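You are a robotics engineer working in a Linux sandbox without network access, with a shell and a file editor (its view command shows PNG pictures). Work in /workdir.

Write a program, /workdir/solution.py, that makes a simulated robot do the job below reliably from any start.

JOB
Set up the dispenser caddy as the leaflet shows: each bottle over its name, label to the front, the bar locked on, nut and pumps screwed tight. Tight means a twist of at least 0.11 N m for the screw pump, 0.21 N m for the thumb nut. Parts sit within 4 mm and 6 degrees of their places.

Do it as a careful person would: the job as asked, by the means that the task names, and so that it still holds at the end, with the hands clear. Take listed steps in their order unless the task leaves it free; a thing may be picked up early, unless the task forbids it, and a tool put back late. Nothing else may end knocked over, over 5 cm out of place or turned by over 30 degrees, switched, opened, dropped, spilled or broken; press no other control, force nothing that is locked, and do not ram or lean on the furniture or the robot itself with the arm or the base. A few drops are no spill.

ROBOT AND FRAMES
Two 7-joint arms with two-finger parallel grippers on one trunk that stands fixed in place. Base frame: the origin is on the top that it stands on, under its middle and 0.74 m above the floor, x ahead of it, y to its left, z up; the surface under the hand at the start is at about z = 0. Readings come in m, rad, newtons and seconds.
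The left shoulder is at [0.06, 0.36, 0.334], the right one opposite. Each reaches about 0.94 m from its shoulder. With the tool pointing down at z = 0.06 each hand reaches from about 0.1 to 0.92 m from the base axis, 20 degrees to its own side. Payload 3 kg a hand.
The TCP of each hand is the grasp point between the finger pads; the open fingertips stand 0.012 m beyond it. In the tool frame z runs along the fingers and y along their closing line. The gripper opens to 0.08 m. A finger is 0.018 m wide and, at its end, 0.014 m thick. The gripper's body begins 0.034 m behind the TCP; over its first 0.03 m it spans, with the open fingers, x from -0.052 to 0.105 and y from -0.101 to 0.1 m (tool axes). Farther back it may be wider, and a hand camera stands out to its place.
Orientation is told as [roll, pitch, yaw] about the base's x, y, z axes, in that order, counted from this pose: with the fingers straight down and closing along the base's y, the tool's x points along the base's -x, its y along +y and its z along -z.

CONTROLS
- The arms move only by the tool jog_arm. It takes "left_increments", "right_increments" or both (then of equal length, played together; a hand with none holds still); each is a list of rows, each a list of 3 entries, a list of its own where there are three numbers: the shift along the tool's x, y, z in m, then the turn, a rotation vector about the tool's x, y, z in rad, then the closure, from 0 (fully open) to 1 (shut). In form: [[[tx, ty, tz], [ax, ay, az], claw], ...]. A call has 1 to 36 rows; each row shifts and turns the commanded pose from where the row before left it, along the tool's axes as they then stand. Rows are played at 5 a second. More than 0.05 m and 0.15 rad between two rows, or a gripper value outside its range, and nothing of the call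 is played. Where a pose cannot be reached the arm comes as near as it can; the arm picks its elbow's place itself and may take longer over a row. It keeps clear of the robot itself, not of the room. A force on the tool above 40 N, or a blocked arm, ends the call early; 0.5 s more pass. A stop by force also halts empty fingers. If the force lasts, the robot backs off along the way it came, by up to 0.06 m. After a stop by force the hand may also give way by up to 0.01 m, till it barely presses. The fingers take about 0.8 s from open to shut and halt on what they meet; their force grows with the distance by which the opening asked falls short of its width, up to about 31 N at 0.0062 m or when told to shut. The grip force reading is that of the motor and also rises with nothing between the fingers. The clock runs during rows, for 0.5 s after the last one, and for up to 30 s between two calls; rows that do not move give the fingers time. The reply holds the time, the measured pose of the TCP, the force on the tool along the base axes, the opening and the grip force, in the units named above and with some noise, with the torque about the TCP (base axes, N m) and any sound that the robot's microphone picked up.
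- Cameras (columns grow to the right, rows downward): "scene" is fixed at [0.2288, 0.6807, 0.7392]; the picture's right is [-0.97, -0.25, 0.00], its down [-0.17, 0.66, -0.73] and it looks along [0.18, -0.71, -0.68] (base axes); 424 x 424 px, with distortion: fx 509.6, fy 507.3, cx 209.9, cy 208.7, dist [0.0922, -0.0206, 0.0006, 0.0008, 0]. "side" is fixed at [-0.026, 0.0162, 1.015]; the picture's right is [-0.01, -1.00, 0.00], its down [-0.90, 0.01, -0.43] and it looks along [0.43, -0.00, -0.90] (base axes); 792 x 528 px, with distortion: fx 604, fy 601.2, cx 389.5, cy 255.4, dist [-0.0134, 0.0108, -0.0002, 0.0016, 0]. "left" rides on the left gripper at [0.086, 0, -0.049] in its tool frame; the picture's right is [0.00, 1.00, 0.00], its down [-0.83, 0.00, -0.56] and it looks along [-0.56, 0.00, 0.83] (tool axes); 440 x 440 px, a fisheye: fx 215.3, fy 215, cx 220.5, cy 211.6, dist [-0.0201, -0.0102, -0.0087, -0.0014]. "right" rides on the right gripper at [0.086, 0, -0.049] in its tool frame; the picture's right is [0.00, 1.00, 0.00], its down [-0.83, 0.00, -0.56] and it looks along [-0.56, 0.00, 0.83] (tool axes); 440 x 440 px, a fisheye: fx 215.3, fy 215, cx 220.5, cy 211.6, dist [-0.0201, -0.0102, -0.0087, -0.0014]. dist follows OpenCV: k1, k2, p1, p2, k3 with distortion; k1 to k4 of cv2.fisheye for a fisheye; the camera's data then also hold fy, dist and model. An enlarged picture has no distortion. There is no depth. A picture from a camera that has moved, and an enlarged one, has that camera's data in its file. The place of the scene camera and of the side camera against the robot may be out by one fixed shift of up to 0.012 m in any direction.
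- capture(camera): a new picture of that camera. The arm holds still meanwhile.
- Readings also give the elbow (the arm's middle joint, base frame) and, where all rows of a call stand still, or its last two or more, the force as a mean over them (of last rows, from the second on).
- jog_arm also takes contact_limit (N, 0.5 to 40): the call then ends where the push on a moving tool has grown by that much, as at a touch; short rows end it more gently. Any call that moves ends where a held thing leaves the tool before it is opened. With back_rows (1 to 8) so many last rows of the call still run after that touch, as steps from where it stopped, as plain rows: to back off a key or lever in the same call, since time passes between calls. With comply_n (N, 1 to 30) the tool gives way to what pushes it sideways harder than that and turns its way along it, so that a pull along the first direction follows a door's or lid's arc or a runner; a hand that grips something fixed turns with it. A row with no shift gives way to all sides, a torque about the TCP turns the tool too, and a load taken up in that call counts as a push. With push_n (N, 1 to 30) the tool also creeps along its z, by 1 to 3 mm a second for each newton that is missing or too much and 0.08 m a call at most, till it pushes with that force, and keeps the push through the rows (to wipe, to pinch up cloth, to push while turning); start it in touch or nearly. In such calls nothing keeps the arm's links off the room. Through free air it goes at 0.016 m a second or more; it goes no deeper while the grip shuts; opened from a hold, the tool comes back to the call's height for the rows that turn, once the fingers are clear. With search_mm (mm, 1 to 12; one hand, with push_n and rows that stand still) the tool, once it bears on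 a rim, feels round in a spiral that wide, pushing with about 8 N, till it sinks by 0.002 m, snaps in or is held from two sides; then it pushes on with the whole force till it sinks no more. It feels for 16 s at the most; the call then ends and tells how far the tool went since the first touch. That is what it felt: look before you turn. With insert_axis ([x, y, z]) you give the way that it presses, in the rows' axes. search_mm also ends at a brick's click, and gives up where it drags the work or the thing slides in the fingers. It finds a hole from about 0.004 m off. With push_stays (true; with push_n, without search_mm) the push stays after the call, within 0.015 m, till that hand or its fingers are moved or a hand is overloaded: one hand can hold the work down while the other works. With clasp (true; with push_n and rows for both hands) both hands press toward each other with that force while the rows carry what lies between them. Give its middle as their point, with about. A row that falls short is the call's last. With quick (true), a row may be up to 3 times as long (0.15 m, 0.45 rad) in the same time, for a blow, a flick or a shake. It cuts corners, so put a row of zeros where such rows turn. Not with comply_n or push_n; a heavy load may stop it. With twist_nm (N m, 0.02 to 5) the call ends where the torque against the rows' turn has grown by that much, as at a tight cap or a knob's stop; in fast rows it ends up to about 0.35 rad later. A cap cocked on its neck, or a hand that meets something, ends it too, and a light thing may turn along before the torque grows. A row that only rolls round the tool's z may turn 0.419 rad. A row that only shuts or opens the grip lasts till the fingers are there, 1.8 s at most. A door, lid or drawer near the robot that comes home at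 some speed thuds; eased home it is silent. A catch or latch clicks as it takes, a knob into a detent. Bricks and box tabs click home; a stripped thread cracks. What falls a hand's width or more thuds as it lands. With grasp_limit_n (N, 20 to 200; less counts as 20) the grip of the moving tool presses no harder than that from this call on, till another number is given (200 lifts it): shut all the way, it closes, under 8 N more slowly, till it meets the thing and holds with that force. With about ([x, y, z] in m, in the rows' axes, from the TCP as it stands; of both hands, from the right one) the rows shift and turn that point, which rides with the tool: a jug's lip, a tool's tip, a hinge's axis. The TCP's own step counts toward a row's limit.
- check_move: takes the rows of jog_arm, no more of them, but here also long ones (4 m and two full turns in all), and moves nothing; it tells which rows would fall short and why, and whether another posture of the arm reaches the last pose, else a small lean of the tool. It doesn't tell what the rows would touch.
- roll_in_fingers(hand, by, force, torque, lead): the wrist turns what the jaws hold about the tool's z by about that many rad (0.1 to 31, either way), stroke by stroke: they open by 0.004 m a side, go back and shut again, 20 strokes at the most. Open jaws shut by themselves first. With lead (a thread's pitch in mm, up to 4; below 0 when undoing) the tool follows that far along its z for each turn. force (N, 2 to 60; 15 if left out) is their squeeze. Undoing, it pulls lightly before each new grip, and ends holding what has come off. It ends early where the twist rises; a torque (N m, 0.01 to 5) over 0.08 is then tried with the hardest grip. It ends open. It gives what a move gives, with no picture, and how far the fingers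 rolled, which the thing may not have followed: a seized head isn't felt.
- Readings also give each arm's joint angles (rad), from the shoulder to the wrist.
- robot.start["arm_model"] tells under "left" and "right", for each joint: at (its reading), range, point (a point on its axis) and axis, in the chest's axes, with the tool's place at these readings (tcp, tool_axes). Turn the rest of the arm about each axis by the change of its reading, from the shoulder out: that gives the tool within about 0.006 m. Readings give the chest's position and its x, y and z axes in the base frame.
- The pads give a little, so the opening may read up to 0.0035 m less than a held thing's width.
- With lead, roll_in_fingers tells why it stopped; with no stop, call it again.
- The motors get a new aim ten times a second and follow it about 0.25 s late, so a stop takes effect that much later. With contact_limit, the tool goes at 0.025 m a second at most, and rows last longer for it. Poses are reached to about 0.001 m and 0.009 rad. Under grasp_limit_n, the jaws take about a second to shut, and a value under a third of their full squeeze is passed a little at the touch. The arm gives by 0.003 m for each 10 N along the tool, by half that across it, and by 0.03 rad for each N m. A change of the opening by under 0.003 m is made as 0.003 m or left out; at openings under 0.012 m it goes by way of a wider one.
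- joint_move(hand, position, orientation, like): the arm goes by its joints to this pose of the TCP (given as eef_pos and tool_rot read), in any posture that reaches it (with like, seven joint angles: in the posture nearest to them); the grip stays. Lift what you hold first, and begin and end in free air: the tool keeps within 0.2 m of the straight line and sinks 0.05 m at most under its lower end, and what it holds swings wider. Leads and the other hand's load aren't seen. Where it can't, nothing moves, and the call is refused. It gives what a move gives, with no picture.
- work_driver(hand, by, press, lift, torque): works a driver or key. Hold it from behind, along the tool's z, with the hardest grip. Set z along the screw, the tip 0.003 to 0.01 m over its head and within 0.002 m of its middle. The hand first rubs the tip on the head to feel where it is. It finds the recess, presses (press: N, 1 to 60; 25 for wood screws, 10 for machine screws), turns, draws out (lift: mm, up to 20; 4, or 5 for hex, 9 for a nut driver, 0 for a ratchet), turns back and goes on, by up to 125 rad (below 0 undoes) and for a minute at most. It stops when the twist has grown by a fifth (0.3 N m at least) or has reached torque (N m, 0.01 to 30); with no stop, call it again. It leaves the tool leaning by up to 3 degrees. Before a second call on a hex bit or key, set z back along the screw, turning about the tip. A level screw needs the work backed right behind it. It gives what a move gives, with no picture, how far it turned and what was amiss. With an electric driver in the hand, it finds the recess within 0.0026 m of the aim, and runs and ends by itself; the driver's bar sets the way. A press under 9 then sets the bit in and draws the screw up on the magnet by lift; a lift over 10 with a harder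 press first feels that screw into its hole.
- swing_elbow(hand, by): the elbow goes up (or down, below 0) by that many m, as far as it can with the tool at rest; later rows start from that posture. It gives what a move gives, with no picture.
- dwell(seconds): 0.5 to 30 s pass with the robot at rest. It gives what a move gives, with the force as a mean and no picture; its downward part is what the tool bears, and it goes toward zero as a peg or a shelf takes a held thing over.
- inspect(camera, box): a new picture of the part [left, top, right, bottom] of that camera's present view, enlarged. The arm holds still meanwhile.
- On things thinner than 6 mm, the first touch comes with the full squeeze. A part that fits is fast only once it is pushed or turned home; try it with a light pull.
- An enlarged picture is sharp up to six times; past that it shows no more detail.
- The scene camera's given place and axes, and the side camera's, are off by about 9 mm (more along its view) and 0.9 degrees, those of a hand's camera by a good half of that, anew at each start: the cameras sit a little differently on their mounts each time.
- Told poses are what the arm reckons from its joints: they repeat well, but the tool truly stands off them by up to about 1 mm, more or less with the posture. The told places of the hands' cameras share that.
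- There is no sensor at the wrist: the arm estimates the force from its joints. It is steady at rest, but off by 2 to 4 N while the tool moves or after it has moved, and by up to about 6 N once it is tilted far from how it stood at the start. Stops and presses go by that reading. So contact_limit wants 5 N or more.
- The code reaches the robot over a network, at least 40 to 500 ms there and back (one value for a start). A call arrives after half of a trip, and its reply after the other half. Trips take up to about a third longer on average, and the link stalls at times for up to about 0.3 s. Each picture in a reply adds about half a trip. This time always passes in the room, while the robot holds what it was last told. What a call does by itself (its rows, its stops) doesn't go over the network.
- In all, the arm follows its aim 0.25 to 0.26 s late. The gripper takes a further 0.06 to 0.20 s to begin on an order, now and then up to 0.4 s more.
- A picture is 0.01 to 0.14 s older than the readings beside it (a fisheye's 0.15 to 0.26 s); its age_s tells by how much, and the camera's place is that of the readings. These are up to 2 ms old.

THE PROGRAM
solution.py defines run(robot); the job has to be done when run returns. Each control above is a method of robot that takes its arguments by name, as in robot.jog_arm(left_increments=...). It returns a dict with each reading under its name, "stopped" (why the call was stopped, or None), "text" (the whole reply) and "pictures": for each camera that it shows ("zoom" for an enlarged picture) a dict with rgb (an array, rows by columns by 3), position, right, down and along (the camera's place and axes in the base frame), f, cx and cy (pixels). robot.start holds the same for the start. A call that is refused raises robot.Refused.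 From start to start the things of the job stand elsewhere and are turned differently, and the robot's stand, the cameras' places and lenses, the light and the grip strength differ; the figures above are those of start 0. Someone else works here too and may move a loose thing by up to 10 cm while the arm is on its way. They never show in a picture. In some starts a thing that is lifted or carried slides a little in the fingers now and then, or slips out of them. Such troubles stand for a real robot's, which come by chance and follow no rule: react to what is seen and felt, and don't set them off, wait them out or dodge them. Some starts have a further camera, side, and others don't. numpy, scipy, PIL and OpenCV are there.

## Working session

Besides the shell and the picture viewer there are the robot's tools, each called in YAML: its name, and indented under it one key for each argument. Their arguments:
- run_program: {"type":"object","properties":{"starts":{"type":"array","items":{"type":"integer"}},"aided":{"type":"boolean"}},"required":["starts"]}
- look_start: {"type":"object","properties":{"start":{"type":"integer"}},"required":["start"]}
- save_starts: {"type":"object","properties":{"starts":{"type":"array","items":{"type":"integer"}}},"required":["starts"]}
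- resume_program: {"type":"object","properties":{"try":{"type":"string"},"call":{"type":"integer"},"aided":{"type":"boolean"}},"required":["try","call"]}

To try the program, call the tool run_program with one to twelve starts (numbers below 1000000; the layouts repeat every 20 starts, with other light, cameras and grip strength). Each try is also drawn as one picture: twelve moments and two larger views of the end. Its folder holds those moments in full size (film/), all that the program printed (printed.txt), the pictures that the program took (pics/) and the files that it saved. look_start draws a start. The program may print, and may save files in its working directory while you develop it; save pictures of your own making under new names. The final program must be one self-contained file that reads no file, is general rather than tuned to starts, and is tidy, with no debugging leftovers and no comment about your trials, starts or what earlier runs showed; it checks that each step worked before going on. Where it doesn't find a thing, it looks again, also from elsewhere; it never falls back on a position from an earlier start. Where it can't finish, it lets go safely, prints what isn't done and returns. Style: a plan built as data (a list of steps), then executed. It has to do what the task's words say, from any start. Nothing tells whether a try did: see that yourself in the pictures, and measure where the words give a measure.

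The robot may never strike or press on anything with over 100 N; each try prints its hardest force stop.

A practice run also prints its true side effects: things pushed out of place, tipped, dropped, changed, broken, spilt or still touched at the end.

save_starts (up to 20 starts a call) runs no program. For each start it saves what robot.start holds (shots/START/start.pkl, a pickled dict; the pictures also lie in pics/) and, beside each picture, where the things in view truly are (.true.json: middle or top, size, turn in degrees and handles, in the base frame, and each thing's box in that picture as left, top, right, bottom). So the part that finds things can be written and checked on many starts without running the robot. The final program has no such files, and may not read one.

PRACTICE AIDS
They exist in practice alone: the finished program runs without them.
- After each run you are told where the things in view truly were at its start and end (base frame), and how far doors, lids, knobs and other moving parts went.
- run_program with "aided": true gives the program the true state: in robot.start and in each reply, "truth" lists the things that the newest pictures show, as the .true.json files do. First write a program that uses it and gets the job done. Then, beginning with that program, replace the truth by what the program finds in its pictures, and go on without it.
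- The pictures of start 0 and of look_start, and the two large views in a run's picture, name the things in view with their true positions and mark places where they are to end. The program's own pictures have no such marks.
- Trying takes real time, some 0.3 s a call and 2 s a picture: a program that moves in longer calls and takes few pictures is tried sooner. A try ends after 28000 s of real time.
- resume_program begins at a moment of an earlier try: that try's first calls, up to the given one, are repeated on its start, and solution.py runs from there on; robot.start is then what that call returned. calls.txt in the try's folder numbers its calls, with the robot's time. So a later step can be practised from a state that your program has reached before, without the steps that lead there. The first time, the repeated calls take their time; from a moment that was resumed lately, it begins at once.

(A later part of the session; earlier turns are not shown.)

```bash
cd /workdir && cat src/g_job.py
```

```text
# ----------------------------------------------------------------- the job

SURVEY = [('left', 0.42), ('left', 0.13), ('right', -0.38), ('right', -0.12)]
NOOKS = [(0.15, 0.15), (0.15, -0.15), (0.5, -0.4), (0.5, 0.45), (0.15, 0.6), (0.2, -0.52)]
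NUDGES = [0 * Z] + [0.003 * compass(angle) for angle in angles(6)]
RIM = 0.025     # up to what height above its seat a part rests on the rim of a hole or on the stud
SLIDES = [(0.001, 0.008, 0.04), (0.003, 0.08, 0.12), (0.007, 0.25, 0.12)]    # shift, pitch and roll in the fingers
ROLLS = np.linspace(-0.3, 0.3, 17)      # how far a pump may roll as the fingers shut
LAGS = np.arange(-0.15, 1.1, 0.15)      # how far a pump may stay behind the fingers that turn it
NUT_TORQUE, NUT_TORQUE_LIMIT = 0.37, 0.6
NUT_TURN, COLLAR_TURN = 37.6, 12.6      # from being set on until they meet their seats


class Job:
    def __init__(self, robot):
        self.rig = Rig(robot)
        self.arms, self.busy = list(self.rig.arms.values()), None
        self.leaflet, self.rest = Item(leaflet_shape(), name='leaflet', twins=[spin(HALF * Z)]), Thing(rest_shape())
        self.caddy = Item(caddy_shape(), name='caddy', twins=[spin(HALF * Z)])
        self.stand = Item(stand_shape(), name='pump stand')
        self.bottles = {name: make_bottle(name, colour) for name, colour in zip(POCKETS, ('brown', 'green', 'white'))}
        self.bar, self.nut, self.pumps = make_bar(), make_nut(), [make_pump() for _ in POCKETS]
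        self.items = [self.leaflet, self.caddy, self.stand, *self.bottles.values(), self.bar, *self.pumps, self.nut]
        self.scene = Scene(robot_body() + self.items + [self.rest])
        for name, x in POCKETS.items():
            self.bottles[name].goals = [Place(frame((x, 0, POCKET_FLOOR)), self.caddy, (0.13, 0.026))]
        self.bar.goals = [Place(frame((BAR_MIDDLE, 0, POST_TOP)), self.caddy, (0.05, 0.032), aside=0.06)]
        self.nut.goals = [Place(standing((POST, 0, NUT_LOOSE), yaw), self.caddy, (0.04, 0.016), 0.0025,
                                thread=NUT_LOOSE - BAR_TOP) for yaw in angles(12)]
        self.necks = {name: Place(standing((x, 0, COLLAR_LOOSE), 0.06), self.caddy, (TUBE + 0.03, 0.018), 0.0025,
                                  thread=COLLAR_LOOSE - COLLAR_TIGHT) for name, x in POCKETS.items()}
        self.holes = [Place(standing((x, 0, STAND_TOP), yaw), self.stand, (TUBE + 0.025, TUBE + 0.008), 0.04)
                      for x in STAND_HOLES for yaw in angles(12)]
        self.fitted = {}    # the parts that are in their places for good, with their poses on the caddy
        self.loads = []     # what the hands held at the last trouble

    def fit_in(self, part, offset):
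        """From now on a part is one with the caddy."""
        self.caddy.shape, self.fitted[part] = self.caddy.shape.joined(part.shape, offset), offset
        for group in (self.items, self.scene.members, self.pumps):
            if part in group:
                group.remove(part)

    # moving about

    def travel(self, arm, goal):
        """Move a hand: directly, or by way of its parking place, the middle of the table or a step to its side."""
        room = Room(self.scene.without(arm.held))
        for via in ([], [PARKING[arm.side]], [CROSSING], [shifted(arm.pose, 0.4 * arm.shoulder * Y + 0.05 * Z)]):
            routes = [arm.route(a, b, room, arm.opening, arm.load) for a, b in zip([arm.pose] + via, via + [goal])]
            if all(routes) and room.clearance(arm, via, arm.opening, arm.load) > ROOMY:
                for route in routes:
                    arm.travel(route)
                return
        raise Trouble(f'there is no clear way for the {arm.side} arm')

    def park(self, arm):
        if separation(arm.pose, PARKING[arm.side])[0] > 0.02:
            self.travel(arm, PARKING[arm.side])

    def use(self, arm):
        """Clear the way for one arm."""
        self.busy = arm
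        self.park(arm.other)

    # looking

    def seats(self, item):
        """The poses that a part has in the places made for it, with their play."""
        if item in self.pumps and self.stand.pose is not None:
            yield [hole.pose for hole in self.holes], RESTING
        if self.caddy.pose is None:
            return
        if item in self.pumps:
            yield [neck.pose @ standing(-0.002 * Z, yaw) for neck in self.necks.values() for yaw in angles(8)], THREADED
        elif item is self.nut:
            yield [self.caddy.pose @ frame((POST, 0, z)) for z in (NUT_LOOSE, BAR_TOP)], THREADED
        elif item.goals:
            yield [item.goals[0].pose], SEATED

    def on_rest(self, item):
        return item is self.bar and abs(item.pose[2, 3] - REST_TOP) < 0.004 and tilt_of(item.pose) < 0.05

    def find(self, item, views, former):
        hints, known = list(self.seats(item)), [] if former is None else [former]
        if known:
            near = [([pose for pose in poses if separation(pose, former)[0] < 0.012], play) for poses, play in hints]
            hints = near + [(known, RESTING)] + hints
        fit = locate(item, hints, views, self.scene.without(item))
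        if fit.fair or fit.good:
            item.pose = min((fit.pose @ turn for turn in item.same),
                            key=lambda pose: 9 * tilt_of(pose) + sum(separation(pose, old)[1] for old in known))
            if self.on_rest(item):
                self.rest.pose = item.pose @ frame((0.005, 0, -REST_TOP))

    def confirm(self, item, views, slack):
        """Whether views bear out an item's pose, or at least don't speak against it; it follows them beyond a slack."""
        evidence = evidence_on(item, views, self.scene)
        fit = evidence.follow(item.pose, [0.3 * RESTING, RESTING])
        if fit.present and item.drift(fit.pose) > slack:
            item.pose = fit.pose
        return fit.present or fit.area < 0.002 and evidence.rate(item.pose).support > -0.1

    def take_stock(self, views, items, slack, anew=None):
        """Check some items against views, and look anew for those that are not where they were."""
        doubtful = {item: item.pose for item in items
                    if item is anew or item.pose is None or not self.confirm(item, views, slack)}
        for item in doubtful:
            item.pose = None
        for item, former in doubtful.items():
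            self.find(item, views, former)

    def overview(self):
        views = []
        for side, y in SURVEY:
            arm = self.rig.arms[side]
            self.use(arm)
            self.travel(arm, frame((0.4, y, 0.36), rotation(0.5 * Y) @ DOWN))
            arm.open()
            views.append(arm.look())
        return views

    def look_round(self, item, views, arms):
        """A close view of an item from a side that the views so far leave out."""
        points, outward = marks_on(item)
        others, room = self.scene.without(item).things, Room(self.scene)

        def sight(eye):
            clear = unhidden(np.array(eye), points, others)
            return clear, clear & (np.sum(unit(eye - points) * outward, 1) > 0.37)

        @lru_cache(None)
        def worth(eye):
            clear, facing = sight(eye)
            repeats = sum(np.linalg.norm(eye - view.eye) < 0.1 for view in views)
            return 2 * clear.mean() + 8 * (facing & fresh).mean() - repeats

        fresh = ~np.any([sight(view.eye)[1] for view in views] + [np.zeros(len(points), bool)], 0)
        options = [(cost + arm.strain(pose) + (2 if views else 0.4) * (arm is not self.busy) - worth(eye), arm, pose)
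                   for cost, eye, pose in viewpoints(item.middle) for arm in arms if not arm.held]
        for _, arm, pose in by_cost(options):
            if pose[2, 3] > 0.16 and room.clearance(arm, [pose], FULL_OPENING) > 0.025:
                self.use(arm)
                route = arm.route(arm.pose, pose, room, FULL_OPENING)
                if route and arm.reaches(pose):
                    arm.travel(route)
                    arm.open()
                    return arm.look(item.corners)
        raise Trouble(f'there is no way to look at the {item.name}')

    def views_of(self, item, count, arms):
        views = []
        for _ in range(count):
            views.append(self.look_round(item, views, arms))
        return views

    def search(self, item):
        """Look for a missing item behind other things and in the corners of the table."""
        hides = [thing.middle for thing in (self.caddy, self.stand) if thing.pose is not None]
        for spot in hides + [np.r_[nook, 0.03] for nook in NOOKS]:
            nook = Item(Shape([box(0.1, 0.1, 0.03)]), frame(spot), 'table')
            self.find(item, self.views_of(nook, 2, self.arms), None)
            if item.pose is not None:
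                return
        raise Trouble(f'the {item.name} is nowhere to be seen')

    def examine(self, item):
        """Place an item and its neighbours from close by, and find the label of a bottle."""
        if item.pose is None:
            self.search(item)
        views = []
        for _ in range(6):
            views.append(self.look_round(item, views, self.arms))
            if len(views) > 1:
                centre = item.middle
                near = [other for other in self.items if other.pose is None
                        or other.shape.distance(apply(inverse(other.pose), [centre])) < 0.1]
                self.take_stock(views, near, 0.001, item)
                if item.pose is None or self.caddy.pose is None:
                    raise Trouble(f'the {item.name} or the caddy is not where it was')
                if np.linalg.norm(item.middle - centre) > 0.025:
                    views = []
                elif item.sides != 4 or read_label(item, views, self.scene.without(item)) or len(views) > 3:
                    return
        raise Trouble(f'the {item.name} cannot be made out')

    def refit(self, item, view, plays, slack=0.0, leeway=0.012):
        """Bring an item's pose up to date with one more view."""
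        fit = evidence_on(item, [view], self.scene).follow(item.pose, plays)
        if not fit.present or np.linalg.norm(fit.pose[:3, 3] - item.pose[:3, 3]) > leeway:
            raise Trouble(f'the {item.name} is not where it was')
        if item.drift(fit.pose) > slack:
            item.pose = fit.pose

    def watch(self, part, view):
        """Bring the caddy and a screw part on it up to date with one more view; returns the part's pose on it."""
        offset = inverse(self.caddy.pose) @ part.pose
        self.refit(self.caddy, view, [0.3 * RESTING, RESTING], leeway=0.04)
        part.pose = self.caddy.pose @ standing(np.r_[part.goals[0].offset[:2, 3], offset[2, 3]], heading(offset[:3, 0]))
        evidence, play = evidence_on(part, [view], self.scene), THREADED * (1, 1, 0.6, 1, 1, 0.4)
        if part in self.pumps:
            lag = max(LAGS, key=lambda lag: evidence.sharpen(part.pose @ spin(lag * Z), play).outline - 0.02 * abs(lag))
            part.pose = part.pose @ spin(lag * Z)
        self.refit(part, view, [play, THREADED * (1.5, 1.5, 1, 1, 1, 0.4)])
        part.pose = part.goals[0].threaded(part.pose)
        return inverse(self.caddy.pose) @ part.pose

    # taking and putting

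    def places_for(self, part):
        """A part's goals; then where it can be put down to be gripped afresh: upright, lying, or just as it is held."""
        yield part.goals
        room = Room(self.scene.without(part))
        spots = [standing(spot, yaw) for spot in free_spots(room) for yaw in angles(8)]
        upright = [Place(spot) for spot in spots]
        if part in self.pumps:
            upright = [hole for hole in self.holes if self.stand.pose is not None
                       and room.gap(Thing(part.shape, shifted(hole.pose, 0.005 * Z))) > -0.001]
        elif part is self.bar and self.rest.pose is not None:
            upright += [Place(self.rest.pose @ standing(REST_TOP * Z, yaw)) for yaw in angles(2)]
        yield rated_places(part, upright, final_holds(part, self.arms, room, (-1, 0.6)), room)
        rolled = [rest @ spin(roll * Z) for rest in part.rests if rest[2, 2] < 0.5
                  for roll in angles(part.sides if rest[2, 2] > -0.9 else 1)]
        lifts = [-lowest(part.shape, pose) for pose in rolled]
        flat = [Place(spot @ shifted(pose, lift * Z), slack=0.012, aimed=False, cost=400 * lift)
                for pose, lift in zip(rolled, lifts) for spot in spots]
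        slanted = [backed(frame(part.spot, rotation(side * Z) @ rotation(lean * Y) @ DOWN), 0.005)
                   for side in angles(part.sides) for lean in angles(4) + TURN / 8]
        onward = [(2.5 if grasp[2, 2] < 0 else 10, arm, grasp) for arm in self.arms for grasp in slanted
                  if grasp[2, 2] > 0 or part in self.pumps or lowest(hand_shape(40), grasp) > 0.002]
        yield rated_places(part, flat, final_holds(part, self.arms, room, (0.6, 1.1)) + onward, room)
        yield from (places_as_held(part, arm.grasp, room) for arm in self.arms if arm.held is part)

    def plan_pick(self, part, fineness):
        """Arm, grasp, way out and place for moving a part, best to a goal or to where it can go on from; or None."""
        scene, arms = self.scene.without(part), {arm: 0.2 * (arm is not self.busy) for arm in self.arms}
        picks, better, doubtful = Picks(part, scene, arms, fineness), [], []

        def promising():
            for places in self.places_for(part):
                dead_ends = []
                for *plan, place in picks.towards(places):
                    if place in dead_ends:
                        continue
                    if not better or any(Picks(replace(part, pose=place.pose), scene, arms).towards(better)):
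                        yield *plan, place
                        continue
                    doubtful.append((*plan, place))
                    dead_ends.append(place)
                    if len(dead_ends) > 7:
                        break
                better.extend(places)
            yield from doubtful

        for arm, grasp, way, place in promising():
            self.use(arm)
            if arm.reaches(part.pose @ grasp, shifted(part.pose @ grasp, way[-1]), place.pose @ grasp):
                return arm, grasp, way, place
        return None

    def draw_out(self, part):
        """Slide a part that lies where it cannot be taken into the open; not far if the bar's rest goes along."""
        moved, reach = ([part, self.rest], 0.041) if self.on_rest(part) else ([part], 0.28)
        room, whole = Room(self.scene.without(*moved)), Room(self.scene)
        touches = by_cost((arm.strain(hand) + 20 * np.linalg.norm(spot - part.middle) + 10 * opening
                           + part.tried(arm, hand), arm, hand, opening)
                          for spot, hand, opening in touches_on(part) for arm in self.arms)
        touches = ((arm, hand, opening) for _, arm, hand, opening in touches
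                   if hand_fits(arm, hand, opening, room) > SNUG and arm.posture(hand) is not None
< truncated lines 270-289 >
...arm.look(part.corners)

    def take_aim(self, arm, place, anchor_in_view, slack=0.0):
        """See how the held part sits in the fingers and where its place is; returns whether the part is made out."""
        part, plays = arm.held, []
        view = arm.look(np.vstack([part.corners, apply(place.pose, part.spot)]))
        for shift, pitch, roll in SLIDES:
            plays.append(freedom((shift, min(shift, 0.0015), shift), (0.007, pitch, 0.007), arm.pose[:3, :3]))
            if part.grip(arm.grasp).round:
                plays[-1][3:, 5] = roll * part.pose[:3, 2]
        try:
            self.refit(part, view, plays, slack, 0.04)
        except Trouble:
            return False
        if part in self.pumps and place in part.goals:
            part.pose = swivelled(part, view.detail, self.scene.without(part), ROLLS)
        arm.grasp = inverse(part.pose) @ arm.pose
        if place.anchor and anchor_in_view:
            self.refit(place.anchor, view, [0.3 * RESTING, RESTING], slack)
        return True

    def set_down(self, arm, place):
        """Lower the held part from the entrance of a place until it sits there; returns whether it does."""
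        part, room = arm.held, Room(self.scene.without(arm.held))

        def hand(offset):
            return shifted(place.pose, offset) @ arm.grasp

        def excess():
            return part.pose[2, 3] - place.pose[2, 3]

        for stage, height in enumerate(place.stops[1:] + place.stops[-1:] if place.aimed else ()):
            if (not self.take_aim(arm, place, stage == 0 or not place.aside)
                    or hand_fits(arm, hand(0 * Z), part.opening(arm.grasp), room) < SNUG / 2):
                return False
            level = hand(excess() * Z)
            if arm.move([level, level, hand(height * Z)], SLOW, contact_limit=10):
                return False
        for nudge in NUDGES[:None if place.anchor else 1]:
            above, home = hand(nudge + place.stops[-1] * Z), hand(nudge - 0.003 * Z)
            arm.go([above], SLOW)
            arm.trim(above)
            arm.move([home], GENTLE, contact_limit=7)
            for effort in (partial(arm.move, [home], GENTLE, contact_limit=10), arm.feel_in):
                if place.anchor and place.slack <= excess() < RIM:
                    effort()
            if excess() < place.slack:
                return True
            arm.go([shifted(arm.pose, (above[2, 3] - arm.pose[2, 3]) * Z)], SLOW)
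            if not self.take_aim(arm, place, not place.aside, 0.002):
                break
        return False

    def deliver(self, arm, *planned):
        """Put the held part down as planned, or else into the best kind of place that will have it."""
        part, failed = arm.held, []
        for places in itertools.chain([planned], self.places_for(part)):
            room = Room(self.scene.without(part))
            routes = ((place, way_to_place(arm, part, arm.grasp, arm.pose, place, room))
                      for _, place in by_cost((arm.strain(one.pose @ arm.grasp) + one.cost, one) for one in places)
                      if all(separation(place.pose, other.pose)[0] > 0.001 for other in failed))
            place, route = next(((place, route) for place, route in routes
                                 if route and arm.reaches(place.pose @ arm.grasp)), (None, None))
            if place:
                arm.travel(route)
                if self.set_down(arm, place):
                    return arm.let_go()
                arm.go([shifted(arm.pose, (place.stops[0] + place.pose[2, 3] - part.pose[2, 3]) * Z)], SLOW)
                failed.append(place)
        raise Trouble(f'the {part.name} cannot be put down')

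    def bring(self, choose):
        """Move a part until it is seen to sit in one of its goals; returns it."""
        for _ in range(7):
            part = choose()
            self.examine(part)
            if part is not choose():
                continue
            if any(goal.holds(part) for goal in part.goals):
                return part
            if Room(self.scene.without(part, self.caddy)).gap(Thing(part.shape, part.goals[0].pose)) < 0:
                raise Trouble(f'something lies in the place of the {part.name}')
            plan = self.plan_pick(part, 1) or self.plan_pick(part, 3)
            if not plan:
                self.draw_out(part)
                continue
            arm, grasp, way_out, place = plan
            part.tries.append((arm, part.pose @ grasp))
            self.refit(part, self.approach(arm, part, grasp), [0.3 * RESTING, RESTING])
            arm.take(part, grasp)
            arm.go([shifted(arm.pose, offset) for offset in way_out], SLOW, contact_limit=14)
            part.goals[0].turned = 0.0
            self.deliver(arm, place)
        raise Trouble(f'the {part.name} does not stay in its place')

    # screwing

    def plan_stroke(self, part, sides, angle):
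        """Arm, grasp and sweep for turning a screw part in by up to an angle, from one of some sides with costs."""
        room = Room(self.scene.without(part))
        part.pose = part.goals[0].threaded(part.pose)
        for sweep in (angle, 0.7 * angle, 0.4 * angle):
            options = []
            for arm, (side, cost) in itertools.product(self.arms, sides.items()):
                grasp = frame(part.spot, rotation(side * Z) @ DOWN)
                poses = [part.pose @ grasp @ spin(share * sweep * Z) for share in np.linspace(0, 1, 12)]
                options.append((cost + max(map(arm.strain, poses)) + 0.5 * (arm is not self.busy), arm, grasp, poses))
            for _, arm, grasp, poses in by_cost(options):
                if room.clearance(arm, poses, part.opening(grasp)) > SNUG:
                    self.use(arm)
                    route = arm.route(arm.pose, backed(poses[0]), Room(self.scene), part.opening(grasp))
                    if route and arm.reaches(poses[0], poses[-1]):
                        return arm, grasp, sweep
        raise Trouble(f'there is no room to turn the {part.name}')

    def stroke(self, part, sides, angle, pitch, force, pace, **limits):
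        """Turn a screw part in by up to an angle; returns whether a torque limit was met, and its pose on the caddy."""
        arm, grasp, sweep = self.plan_stroke(part, sides, angle)
        self.watch(part, self.approach(arm, part, grasp))
        arm.take(part, grasp, force)
        goal, start = part.goals[0], arm.pose
        goal.turned += sweep
        stopped = arm.turn(sweep, pitch, pace, **limits)
        goal.turned += separation(start, arm.pose)[1] - sweep
        arm.let_go()
        if stopped and 'torque' not in stopped:
            raise Trouble(f'the arm was stopped at the {part.name}: {stopped}')
        return bool(stopped), self.watch(part, arm.look(part.corners))

    def pump_for(self, name):
        """The pump on a bottle, or else the handiest of those that are on none."""
        def order(pump):
            if pump.pose is None:
                return 1, 9
            on = [other for other, neck in self.necks.items() if separation(neck.pose, pump.pose)[0] < 0.015]
            if on:
                return 0 if name in on else 2, 0
            return 1, round(tilt_of(pump.pose)) + 0.01 * self.pumps.index(pump)
        pump = min(self.pumps, key=order)
        pump.goals = [self.necks[name]]
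        return pump

    # the steps

    def get_bearings(self):
        for arm in self.arms:
            arm.camera.error = frame()
            arm.go([shifted(arm.pose, max(0.43 - arm.pose[2, 3], 0) * Z)])
        for item in self.items:
            item.pose = None
        views = self.overview()
        self.scene.find_sides(views)
        self.take_stock(views, [self.leaflet, self.caddy, self.stand, *self.bottles.values()], 0)
        if self.caddy.pose is None or self.leaflet.pose is None:
            raise Trouble('the caddy or the leaflet is not in sight')
        self.scene.back = max(thing.corners[:, 0].max() for thing in (self.caddy, self.leaflet))
        for arm in self.arms[::-1]:
            close = self.views_of(self.caddy, 5, [arm])
            if calibrate(arm.camera, self.caddy, close, Scene(robot_body() + [self.leaflet])) > 0.002:
                raise Trouble(f'the views of the {arm.side} camera do not agree')
        self.scene.find_sides(views)
        self.take_stock(views, [item for item in self.items if item is not self.caddy], 0)

    def seat(self, part):
        self.fit_in(self.bring(lambda: part), part.goals[0].offset)

    def seat_bottle(self, name):
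        self.seat(self.bottles[name])

    def seat_bar(self):
        self.seat(self.bar)

    def screw_nut(self):
        """Run the nut down in long strokes; once it has resisted two short, slow ones, give it a last twist."""
        nut, sides, resisted = self.bring(lambda: self.nut), dict.fromkeys(angles(12), 0), 0
        for _ in range(32):
            ahead, before = NUT_TURN - nut.goals[0].turned, self.caddy.pose
            if ahead > 0.3 and not resisted:
                met, offset = self.stroke(nut, sides, min(ahead, HALF), NUT_PITCH, LIGHTEST, EASY, twist_nm=NUT_TORQUE)
            else:
                angle = np.clip(-ahead, 0.35, 0.7)
                met, offset = self.stroke(nut, sides, angle, NUT_PITCH, HARDEST, GENTLE, twist_nm=NUT_TORQUE)
            resisted = resisted + 1 if met or separation(before, self.caddy.pose)[1] > 0.1 else 0
            if resisted > 1 and offset[2, 3] < BAR_TOP + 0.0025:
                self.stroke(nut, sides, 0.45, NUT_PITCH, HARDEST, EASY, twist_nm=NUT_TORQUE_LIMIT)
                return self.fit_in(nut, frame((POST, 0, BAR_TOP)))
            if resisted > 3:
                break
        raise Trouble('the nut does not come tight on the bar')

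    def screw_pump(self, name):
        """Turn a pump in, stroke by stroke, until it is down and stays behind in light fingers."""
        pump, neck, lags = self.bring(lambda: self.pump_for(name)), self.necks[name], 0
        yaw = heading((inverse(self.caddy.pose) @ pump.pose)[:3, 0])
        if not neck.turned:
            neck.first_yaw = yaw
        neck.turned -= wrap(neck.turned + yaw - neck.first_yaw)
        for _ in range(14):
            angle = 0.6 if lags else np.clip(COLLAR_TURN + 0.5 - neck.turned, 0.6, HALF)
            offset = self.stroke(pump, {-QUARTER: 0, QUARTER: 0.4}, angle, COLLAR_PITCH, LIGHTEST, STEADY)[1]
            lag = wrap(neck.turned + heading(offset[:3, 0]) - neck.first_yaw)
            neck.turned, lags = neck.turned - lag, lags + 1 if lag > 0.25 else 0
            if lags + (neck.turned > COLLAR_TURN - 0.3) > 1 and offset[2, 3] < COLLAR_TIGHT + 0.0025:
                return self.fit_in(pump, standing((POCKETS[name], 0, COLLAR_TIGHT), heading(offset[:3, 0])))
        raise Trouble(f'the pump of the {name} does not come tight')

    def check_all(self):
        """See that every part still sits in its place, and take the hands away."""
        views = self.views_of(self.caddy, 2, self.arms)
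        self.take_stock(views, [self.caddy], 0)
        if self.caddy.pose is None:
            raise Trouble('the caddy is not where it was')
        for part, offset in self.fitted.items():
            part.pose = self.caddy.pose @ offset
        apart = replace(self.scene, members=[*self.scene.without(self.caddy).members, *self.fitted,
                                             Thing(caddy_shape(), self.caddy.pose)])
        for part in self.fitted:
            if evidence_on(part, views, apart).rate(part.pose).match < 0.5:
                raise Trouble(f'the {part.name} is not seen in its place')
        for arm in self.arms:
            self.park(arm)

    # after trouble

    def stand_back(self):
        """Take the hands out of what they were doing; they keep a loose part."""
        self.rig.call('dwell', seconds=1)
        for arm in self.arms:
            part = arm.held
            if part and not any(goal.holds(part) for goal in part.goals):
                arm.move([shifted(arm.pose, max(0.15 - lowest(part.shape, part.pose), 0) * Z)], SLOW, contact_limit=14)
            elif not part and arm.closure == 1 and arm.opening > 0.003:
                arm.abandon()
            elif arm.pose[2, 3] < 0.16:
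                arm.let_go()

    def recover(self):
        """See where everything is now, and put down what is held; at first without carrying it round the table."""
        self.stand_back()
        self.pumps = self.pumps[1:] + self.pumps[:1]
        former, self.loads = self.loads, [arm.held for arm in self.arms]
        views = [arm.look() for arm in self.arms] if any(self.loads) and self.loads != former else self.overview()
        self.take_stock(views, [item for item in self.items if item not in self.loads], 0.004)
        if self.caddy.pose is None:
            self.search(self.caddy)
        self.empty_hands()

    def empty_hands(self):
        for arm in self.arms:
            if arm.held:
                self.use(arm)
                self.deliver(arm)

    def leave(self):
        """End with empty hands that are clear of everything."""
        for action in (self.stand_back, self.empty_hands, *[arm.abandon for arm in self.arms if arm.held],
                       *[partial(self.park, arm) for arm in self.arms]):
            try:
                action()
            except Exception as trouble:
                print('trouble:', trouble)


@dataclass
class Step:
    """What to do, and for which bottles; among these the order is free."""
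    task: str
    action: object
    names: tuple = ((),)


EACH_BOTTLE = [(name,) for name in POCKETS]
PLAN = [
    Step('find the things on the table', Job.get_bearings),
    Step('stand the {} over its name, label to the front', Job.seat_bottle, EACH_BOTTLE),
    Step('lay the bar over the necks and the stud', Job.seat_bar),
    Step('screw the nut tight', Job.screw_nut),
    Step('screw a pump tight on the {}', Job.screw_pump, EACH_BOTTLE),
    Step('check the finished caddy', Job.check_all),
]
ATTEMPTS = 5


def carry_out(job, step):
    """Do a step, with fresh attempts after trouble; returns the tasks that are left undone."""
    waiting, troubled = list(step.names), False
    for _ in range(ATTEMPTS + 2 * len(waiting)):
        try:
            if troubled and step is not PLAN[0]:
                job.recover()
            step.action(job, *waiting[0])
            print('done:', step.task.format(*waiting.pop(0)))
            troubled = False
        except Exception as trouble:
            print('trouble:', trouble)
            waiting, troubled = waiting[1:] + waiting[:1], True
        if not waiting:
            break
    return [step.task.format(*names) for names in waiting]


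def run(robot):
    job, undone = Job(robot), []
    for step in PLAN:
        undone += [step.task.format(*names) for names in step.names] if undone else carry_out(job, step)
    job.leave()
    for task in undone:
        print('NOT DONE:', task)
```

```bash
cd /workdir && sed -n 258,295p src/g_job.py; cat src/f_plan.py
```

```text
                return arm, grasp, way, place
        return None

    def draw_out(self, part):
        """Slide a part that lies where it cannot be taken into the open; not far if the bar's rest goes along."""
        moved, reach = ([part, self.rest], 0.041) if self.on_rest(part) else ([part], 0.28)
        room, whole = Room(self.scene.without(*moved)), Room(self.scene)
        touches = by_cost((arm.strain(hand) + 20 * np.linalg.norm(spot - part.middle) + 10 * opening
                           + part.tried(arm, hand), arm, hand, opening)
                          for spot, hand, opening in touches_on(part) for arm in self.arms)
        touches = ((arm, hand, opening) for _, arm, hand, opening in touches
                   if hand_fits(arm, hand, opening, room) > SNUG and arm.posture(hand) is not None
                   and arm.route(PARKING[arm.side], backed(hand), whole, opening))
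        shifts = ways_along(part, self.arms, room, reach)
        for shift, (arm, hand, opening) in itertools.product(shifts, itertools.islice(touches, 60)):
            end = shifted(hand, shift)
            if room.clearance(arm, between(hand, end, 0.015, 1) + [backed(end)], opening) > SNUG:
                self.use(arm)
                if arm.reaches(hand, end, backed(end)):
                    part.tries.append((arm, hand))
                    arm.grip(opening, LIGHTEST)
                    self.travel(arm, backed(hand))
                    arm.draw(hand, shift)
                    part.pose = shifted(part.pose, shift)
                    return
        raise Trouble(f'there is no way to take the {part.name} and put it down')

    def approach(self, arm, part, grasp):
        """Go to where the hand stands ready to take a part; returns its view from there."""
        arm.grip(part.opening(grasp))
        self.travel(arm, backed(part.pose @ grasp))
        return arm.look(part.corners)

    def take_aim(self, arm, place, anchor_in_view, slack=0.0):
        """See how the held part sits in the fingers and where its place is; returns whether the part is made out."""
        part, plays = arm.held, []
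        view = arm.look(np.vstack([part.corners, apply(place.pose, part.spot)]))
        for shift, pitch, roll in SLIDES:
# ---------------------------------------------------------- planning moves

SNUG = 0.0015
BACKS = (0, 0.0025, 0.005, 0.0095, 0.018, 0.025)   # how far short of a grip's spot the hand may stay


@dataclass(eq=False)
class Place:
    """Where a part can be put: a pose on another thing or, with no anchor, on the table."""
    offset: np.ndarray
    anchor: Item = None
    stops: tuple = (0.025,)     # heights above it from which the hand takes aim
    slack: float = 0.003        # how much higher the part may come to rest
    aimed: bool = True          # whether it matters just how the part sits in the fingers
    cost: float = 0.0           # how awkward it is to go on from here
    aside: float = 0.0          # how far the hand keeps to the robot's side at the first stop, to see past the part
    thread: float = 0.0         # how far the part is screwed down from here
    turned: float = 0.0         # the angle by which the part that sits here has been screwed in
    first_yaw: float = 0.0      # its yaw on the anchor before that

    @property
    def pose(self):
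        return self.anchor.pose @ self.offset if self.anchor else self.offset

    def entrance(self, grasp):
        hand = shifted(self.pose, self.stops[0] * Z) @ grasp
        return hand @ frame(-np.sign(hand[0, 1]) * self.aside * Y)

    def threaded(self, pose):
        """A screw part's pose, set upright and no lower than its thread goes."""
        return standing(np.r_[pose[:2, 3], max(pose[2, 3], self.pose[2, 3] - self.thread)], heading(pose[:3, 0]))

    def holds(self, part):
        """Whether a part sits here; a screwed part may have any yaw, and may have sunk along its thread."""
        if part.pose is None or self.anchor.pose is None:
            return False
        step = step_between(self.pose, part.pose, part.pose[:3, 3])
        turn = tilt_of(part.pose) if part.sides > 4 else np.linalg.norm(step[3:])
        return np.hypot(*step[:2]) < 0.004 and -0.0035 - self.thread < step[2] < 0.0035 and turn < 0.1


def by_cost(options):
    """Those of some options, each a cost and more, that can be had at all; the cheapest first."""
    return sorted((option for option in options if option[0] < np.inf), key=lambda option: option[0])


def hand_fits(arm, pose, opening, room):
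    """How much room the hand has on its way in to a pose, or out of it."""
    return room.clearance(arm, [backed(pose, back) for back in (0, 0.012, 0.025, 0.045, STANDOFF)], opening)


def cramp(gap):
    return max(0.008 - gap, 0) / 0.006 if gap > SNUG else np.inf


def holds_on(part, pose, fineness=1):
    """For each direction from which the hand can come at a part: costs and grasps, the hand's poses in its frame."""
    up, holds = pose[2, :3], []
    level = heading(up) if abs(up[2]) < 0.98 else 0.0
    for sides in {grip.sides for grip in part.grips if fineness > 1 or grip.sides <= part.sides}:
        offers = [(0.3 * rank + 40 * back, grip.spot, back)
                  for rank, grip in enumerate(part.grips) if grip.sides == sides
                  for back in BACKS if back < 0.01 or part.shape.distance(grip.spot[None]) < 0.003 - back]
        around = level + angles(sides * fineness) if sides > 4 else angles(sides)
        for side, lean in itertools.product(around, angles(24 * fineness)):
            axes = rotation(side * Z) @ rotation(lean * Y) @ DOWN
            holds.append([(cost, backed(frame(spot, axes), back)) for cost, spot, back in offers])
    if part.pinch:
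        across = rotation(turn_onto(Y, part.pinch.line))
        for side, lean in itertools.product(angles(2), heading((up @ across)[[2, 0]]) + angles(24 * fineness)):
            grasp = frame(part.pinch.spot, across @ rotation(lean * Y) @ rotation(side * Z) @ DOWN)
            holds.append([(3, backed(grasp, back)) for back in part.pinch.backs])
    return [[(cost + 4 * abs(up @ grasp[:3, 1]), grasp) for cost, grasp in group] for group in holds
            if up @ group[0][1][:3, 2] < -0.55 and abs(up @ group[0][1][:3, 1]) < 0.6]


def cheapest_first(options, refine):
    """Refine options, each a cost and more and the cheapest first, into dearer variants; yields these in that order."""
    waiting, count = [], itertools.count()
    for option in itertools.chain(options, [(np.inf,)]):
        while waiting and waiting[0][0] <= option[0]:
            yield heapq.heappop(waiting)[2]
        if option[0] == np.inf:
            return
        for variant in refine(*option):
            if variant[0] < np.inf:
                heapq.heappush(waiting, (variant[0], next(count), variant))


def ways_out(part, room):
    """Lists of offsets along which a part comes free of its neighbours, the plainest first."""
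    axis = part.pose[:3, 2]
    ways = [[(0.03 - part.shape.low[2]) * axis]] if axis[2] > 0.95 else []
    ways.append([0.04 * Z])
    for distance, direction in itertools.product((0.02, 0.045, 0.075, 0.11), [axis, -axis, *map(compass, angles(12))]):
        slide = 0.003 * Z + distance * direction
        if slide[2] > 0:
            ways.append([0.003 * Z, slide, slide + 0.04 * Z])
    allowed = min(room.gap(part), 0) - 0.0015
    for way in ways:
        poses = along_path([shifted(part.pose, offset) for offset in [0 * Z] + way + [way[-1] + 0.1 * Z]], 0.005, 1)
        if all(room.gap(Thing(part.shape, pose)) > allowed for pose in poses):
            yield way


def ways_along(part, arms, room, reach):
    """Shifts along the table, up to some reach, that leave a part easier to take; the best first."""
    grasps = [grasp for group in holds_on(part, part.pose) for _, grasp in group[3::4]]
    grasps = grasps[::len(grasps) // 60 + 1]

    def ease(shift):
        hands = [(arm, shifted(part.pose, shift) @ grasp, part.opening(grasp)) for arm in arms for grasp in grasps]
        return sum(np.clip(room.clearance(arm, [hand, backed(hand, 0.04)], opening), 0, 0.01) / (1 + strain)
                   for arm, hand, opening in hands if (strain := arm.strain(hand)) < np.inf)

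    def is_free(shift):
        moved = Thing(part.shape, shifted(part.pose, shift))
        return room.gap(moved) > allowed and room.scene.on_table(moved.corners, 0.04).all()

    allowed, present, rated = min(room.gap(part), 0.003) - 0.002, ease(0 * Z), []
    for direction in heading(part.pose[:3, 0] if abs(part.pose[2, 2]) > 0.5 else part.pose[:3, 2]) + angles(32):
        free = list(itertools.takewhile(is_free, np.outer(np.arange(0.008, reach, 0.008), compass(direction))))
        rated += [((present - ease(shift)) / (0.12 + np.linalg.norm(shift)), shift) for shift in free[:0:-6]]
    return [shift for cost, shift in by_cost(rated) if cost < 0]


def touches_on(part):
    """Spots all over the top of a part, with the hand's pose and opening as both fingertips or one rest on them."""
    skin = apply(part.pose, part.shape.skin)
    top = skin[skin[:, 2] > skin[:, 2].max() - 0.001]
    spots = [top[np.linalg.norm(top - top.mean(0), axis=1).argmin()]]
    for _ in range(8):
        apart = np.linalg.norm(top[:, None] - spots, axis=2).min(1)
        if apart.max() > 0.02:
            spots.append(top[apart.argmax()])
    spots = [spot + 0.005 * unit(spots[0] - spot) for spot in spots]
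    for yaw, lean, side in itertools.product(angles(24), np.linspace(-1, 1, 11), (0, -1, 1)):
        axes = rotation(yaw * Z) @ rotation(lean * Y) @ DOWN
        tip = axes @ (-0.009 * np.sign(round(axes[2, 0], 3)), side * (FULL_OPENING / 2 + 0.007), 0.012)
        for spot in spots:
            yield spot, frame(spot - tip, axes), abs(side) * FULL_OPENING


def way_to_place(arm, part, grasp, start, place, room):
    """The hand's route with a part to the entrance of a place, or None where it does not fit."""
    hand, entrance = place.pose @ grasp, place.entrance(grasp)
    gap = room.clearance(arm, between(hand, entrance, 0.015, 1), part.width(grasp))
    if min(gap, hand_fits(arm, hand, part.opening(grasp), room)) > SNUG and arm.posture(backed(hand)) is not None:
        return arm.route(start, entrance, room, part.width(grasp), Thing(part.shape, inverse(grasp)))
    return None


class Picks:
    """The ways of taking a part out of a scene that holds everything else; each arm comes with a cost."""

    def __init__(self, part, scene, arms, fineness=1):
        self.part, self.rest, self.room = part, Room(scene), Room(replace(scene, members=scene.members + [part]))
        self.holds = holds_on(part, part.pose, fineness)
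        self.ways = list(itertools.islice(ways_out(part, self.rest), 5))
        hands = [part.pose @ group[0][1] for group in self.holds]
        self.starts = by_cost((cost + arm.strain(hand) + 2 * part.tried(arm, hand), arm, i)
                              for arm, cost in arms.items() for i, hand in enumerate(hands))
        self.leaving, self.in_reach = lru_cache(None)(self.leaving), lru_cache(None)(self.in_reach)

    def leaving(self, arm, i, k):
        """How cramped a hold is, and the way out with it, or None."""
        grasp = self.holds[i][k][1]
        hand = self.part.pose @ grasp
        cost = cramp(hand_fits(arm, hand, self.part.opening(grasp), self.room))
        for way in self.ways if cost < np.inf and arm.posture(hand) is not None else ():
            poses = along_path([shifted(hand, offset) for offset in [0 * Z] + way], 0.012, 1)
            if self.rest.clearance(arm, poses, self.part.width(grasp)) > SNUG:
                return cost, way
        return np.inf, None

    def in_reach(self, arm, i, k):
        grasp = self.holds[i][k][1]
        return bool(arm.route(PARKING[arm.side], backed(self.part.pose @ grasp), self.room, self.part.opening(grasp)))

    def destinations(self, places, cost, arm, i):
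        if any(self.leaving(arm, i, k)[1] for k in range(len(self.holds[i]))):
            for place in places:
                yield cost + arm.strain(place.pose @ self.holds[i][0][1]) + place.cost, arm, i, place

    def variants(self, cost, arm, i, place):
        found = []
        for k, (extra, grasp) in enumerate(self.holds[i]):
            tight, way = self.leaving(arm, i, k)
            if way:
                tight += cramp(hand_fits(arm, place.pose @ grasp, self.part.opening(grasp), self.rest))
                found.append((cost + extra + tight, arm, i, k, way, place))
                if tight == 0:
                    break
        return by_cost(found)[:2]

    def towards(self, places):
        """Arm, grasp, way out and place for bringing the part to one of some places, the best first."""
        options = cheapest_first(cheapest_first(self.starts, partial(self.destinations, places)), self.variants)
        options = (option for option in options if self.in_reach(*option[1:4]))
        for _, arm, i, k, way, place in itertools.islice(options, 40):
            grasp = self.holds[i][k][1]
            if way_to_place(arm, self.part, grasp, shifted(self.part.pose @ grasp, way[-1]), place, self.rest):
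                yield arm, grasp, way, place


def free_spots(room):
    """For each arm, the three spots of the table within easy reach that have the most room around them."""
    low = room.points[room.points[:, 2] < 0.2, :2]
    for shoulder in SHOULDERS.values():
        spots = np.array([shoulder * (1, 1, 0) + reach * compass(bearing)
                          for reach in np.arange(0.3, 0.56, 0.03) for bearing in np.arange(-1.5, 1.55, 0.1)])
        spots = spots[room.scene.on_table(spots, 0.1)]
        merits = np.array([min(np.linalg.norm(low - spot[:2], axis=1).min(), room.wall_gap(spot[None]) - 0.06, 0.16)
                           - 0.05 * np.linalg.norm(spot[:2] - (0.35, 0.7 * shoulder[1])) for spot in spots])
        for _ in range(3):
            best = spots[merits.argmax()]
            merits -= np.linalg.norm(spots - best, axis=1) < 0.12
            yield best


def places_as_held(part, grasp, room):
    """Places on the table that keep the hand upright, however the part lies in it."""
    for spot, yaw in itertools.product(free_spots(room), angles(8)):
        pose = frame(spot, rotation(yaw * Z) @ DOWN) @ inverse(grasp)
        yield Place(shifted(pose, max(-lowest(part.shape, pose), 0.018) * Z), slack=0.02, aimed=False)


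def rated_places(part, places, onward, room):
    """The places that have room for a part, each with the cost of the best of some onward holds there."""
    grasps = np.reshape([grasp for _, _, grasp in onward], (-1, 4, 4))

    def onward_cost(place):
        hands = place.pose @ grasps
        level = np.flatnonzero((np.abs(hands[:, 2, 1]) < 0.3) & (hands[:, 2, 2] < -0.55))
        for cost, i in by_cost((onward[i][0] + onward[i][1].strain(hands[i]), i) for i in level)[:6]:
            poses = [hands[i], backed(hands[i]), shifted(backed(hands[i]), 0.05 * Z)]
            if cost < 30 and room.clearance(onward[i][1], poses, part.opening(grasps[i])) > 0.004:
                return cost
        return 30

    return [replace(place, cost=place.cost + onward_cost(place)) for place in places
            if place.anchor or np.isclose(place.pose[2, 3], REST_TOP) or room.gap(Thing(part.shape, place.pose)) > 0.03]


def final_holds(part, arms, room, leans):
    """Cost, arm and grasp of the best ways of holding a part at its goals, with a lean in some range."""
    options = [(arm.strain(goal.pose @ grasp), arm, grasp, goal.pose @ grasp) for goal in part.goals for arm in arms
               for grasp in (group[:4][-1][1] for group in holds_on(part, goal.pose))
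               if leans[0] < HALF - tilt_of(grasp) < leans[1]]
    options = ((cost + cramp(hand_fits(arm, hand, part.opening(grasp), room)), arm, grasp)
               for cost, arm, grasp, hand in by_cost(options) if arm.posture(backed(hand)) is not None)
    return list(itertools.islice((option for option in options if option[0] < np.inf), 60))


def viewpoints(centre):
    """Cost, eye and the hand's poses that put its camera there with a point in view."""
    for azimuth, slant, distance in itertools.product(angles(16), (0.5, 0.8), (0.22, 0.3, 0.4)):
        eye = centre + distance * (np.sin(slant) * compass(azimuth) + np.cos(slant) * Z)
        for dip, skew in ((0, 0), (-0.3, 0), (0.3, 0), (0, -0.6), (0, 0.6)):
            axes = rotation((azimuth + HALF + skew) * Z) @ rotation((CAMERA_SLANT - slant + dip) * Y) @ DOWN
            yield 5 * distance + abs(dip) + abs(skew), tuple(eye), frame(eye - axes @ CAMERA, axes)


def marks_on(item):
    """Points of an item that are worth seeing, with the directions that they face."""
    if item.sides == 4:
        return map(np.array, zip(*[(grid[i, j], outward) for grid, outward in label_faces(item)
                                   for i in (0, -1) for j in (0, -1)]))
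    outward = np.array([compass(angle) for angle in angles(16)])
    return apply(item.pose, item.spot) + 0.012 * outward, outward
```

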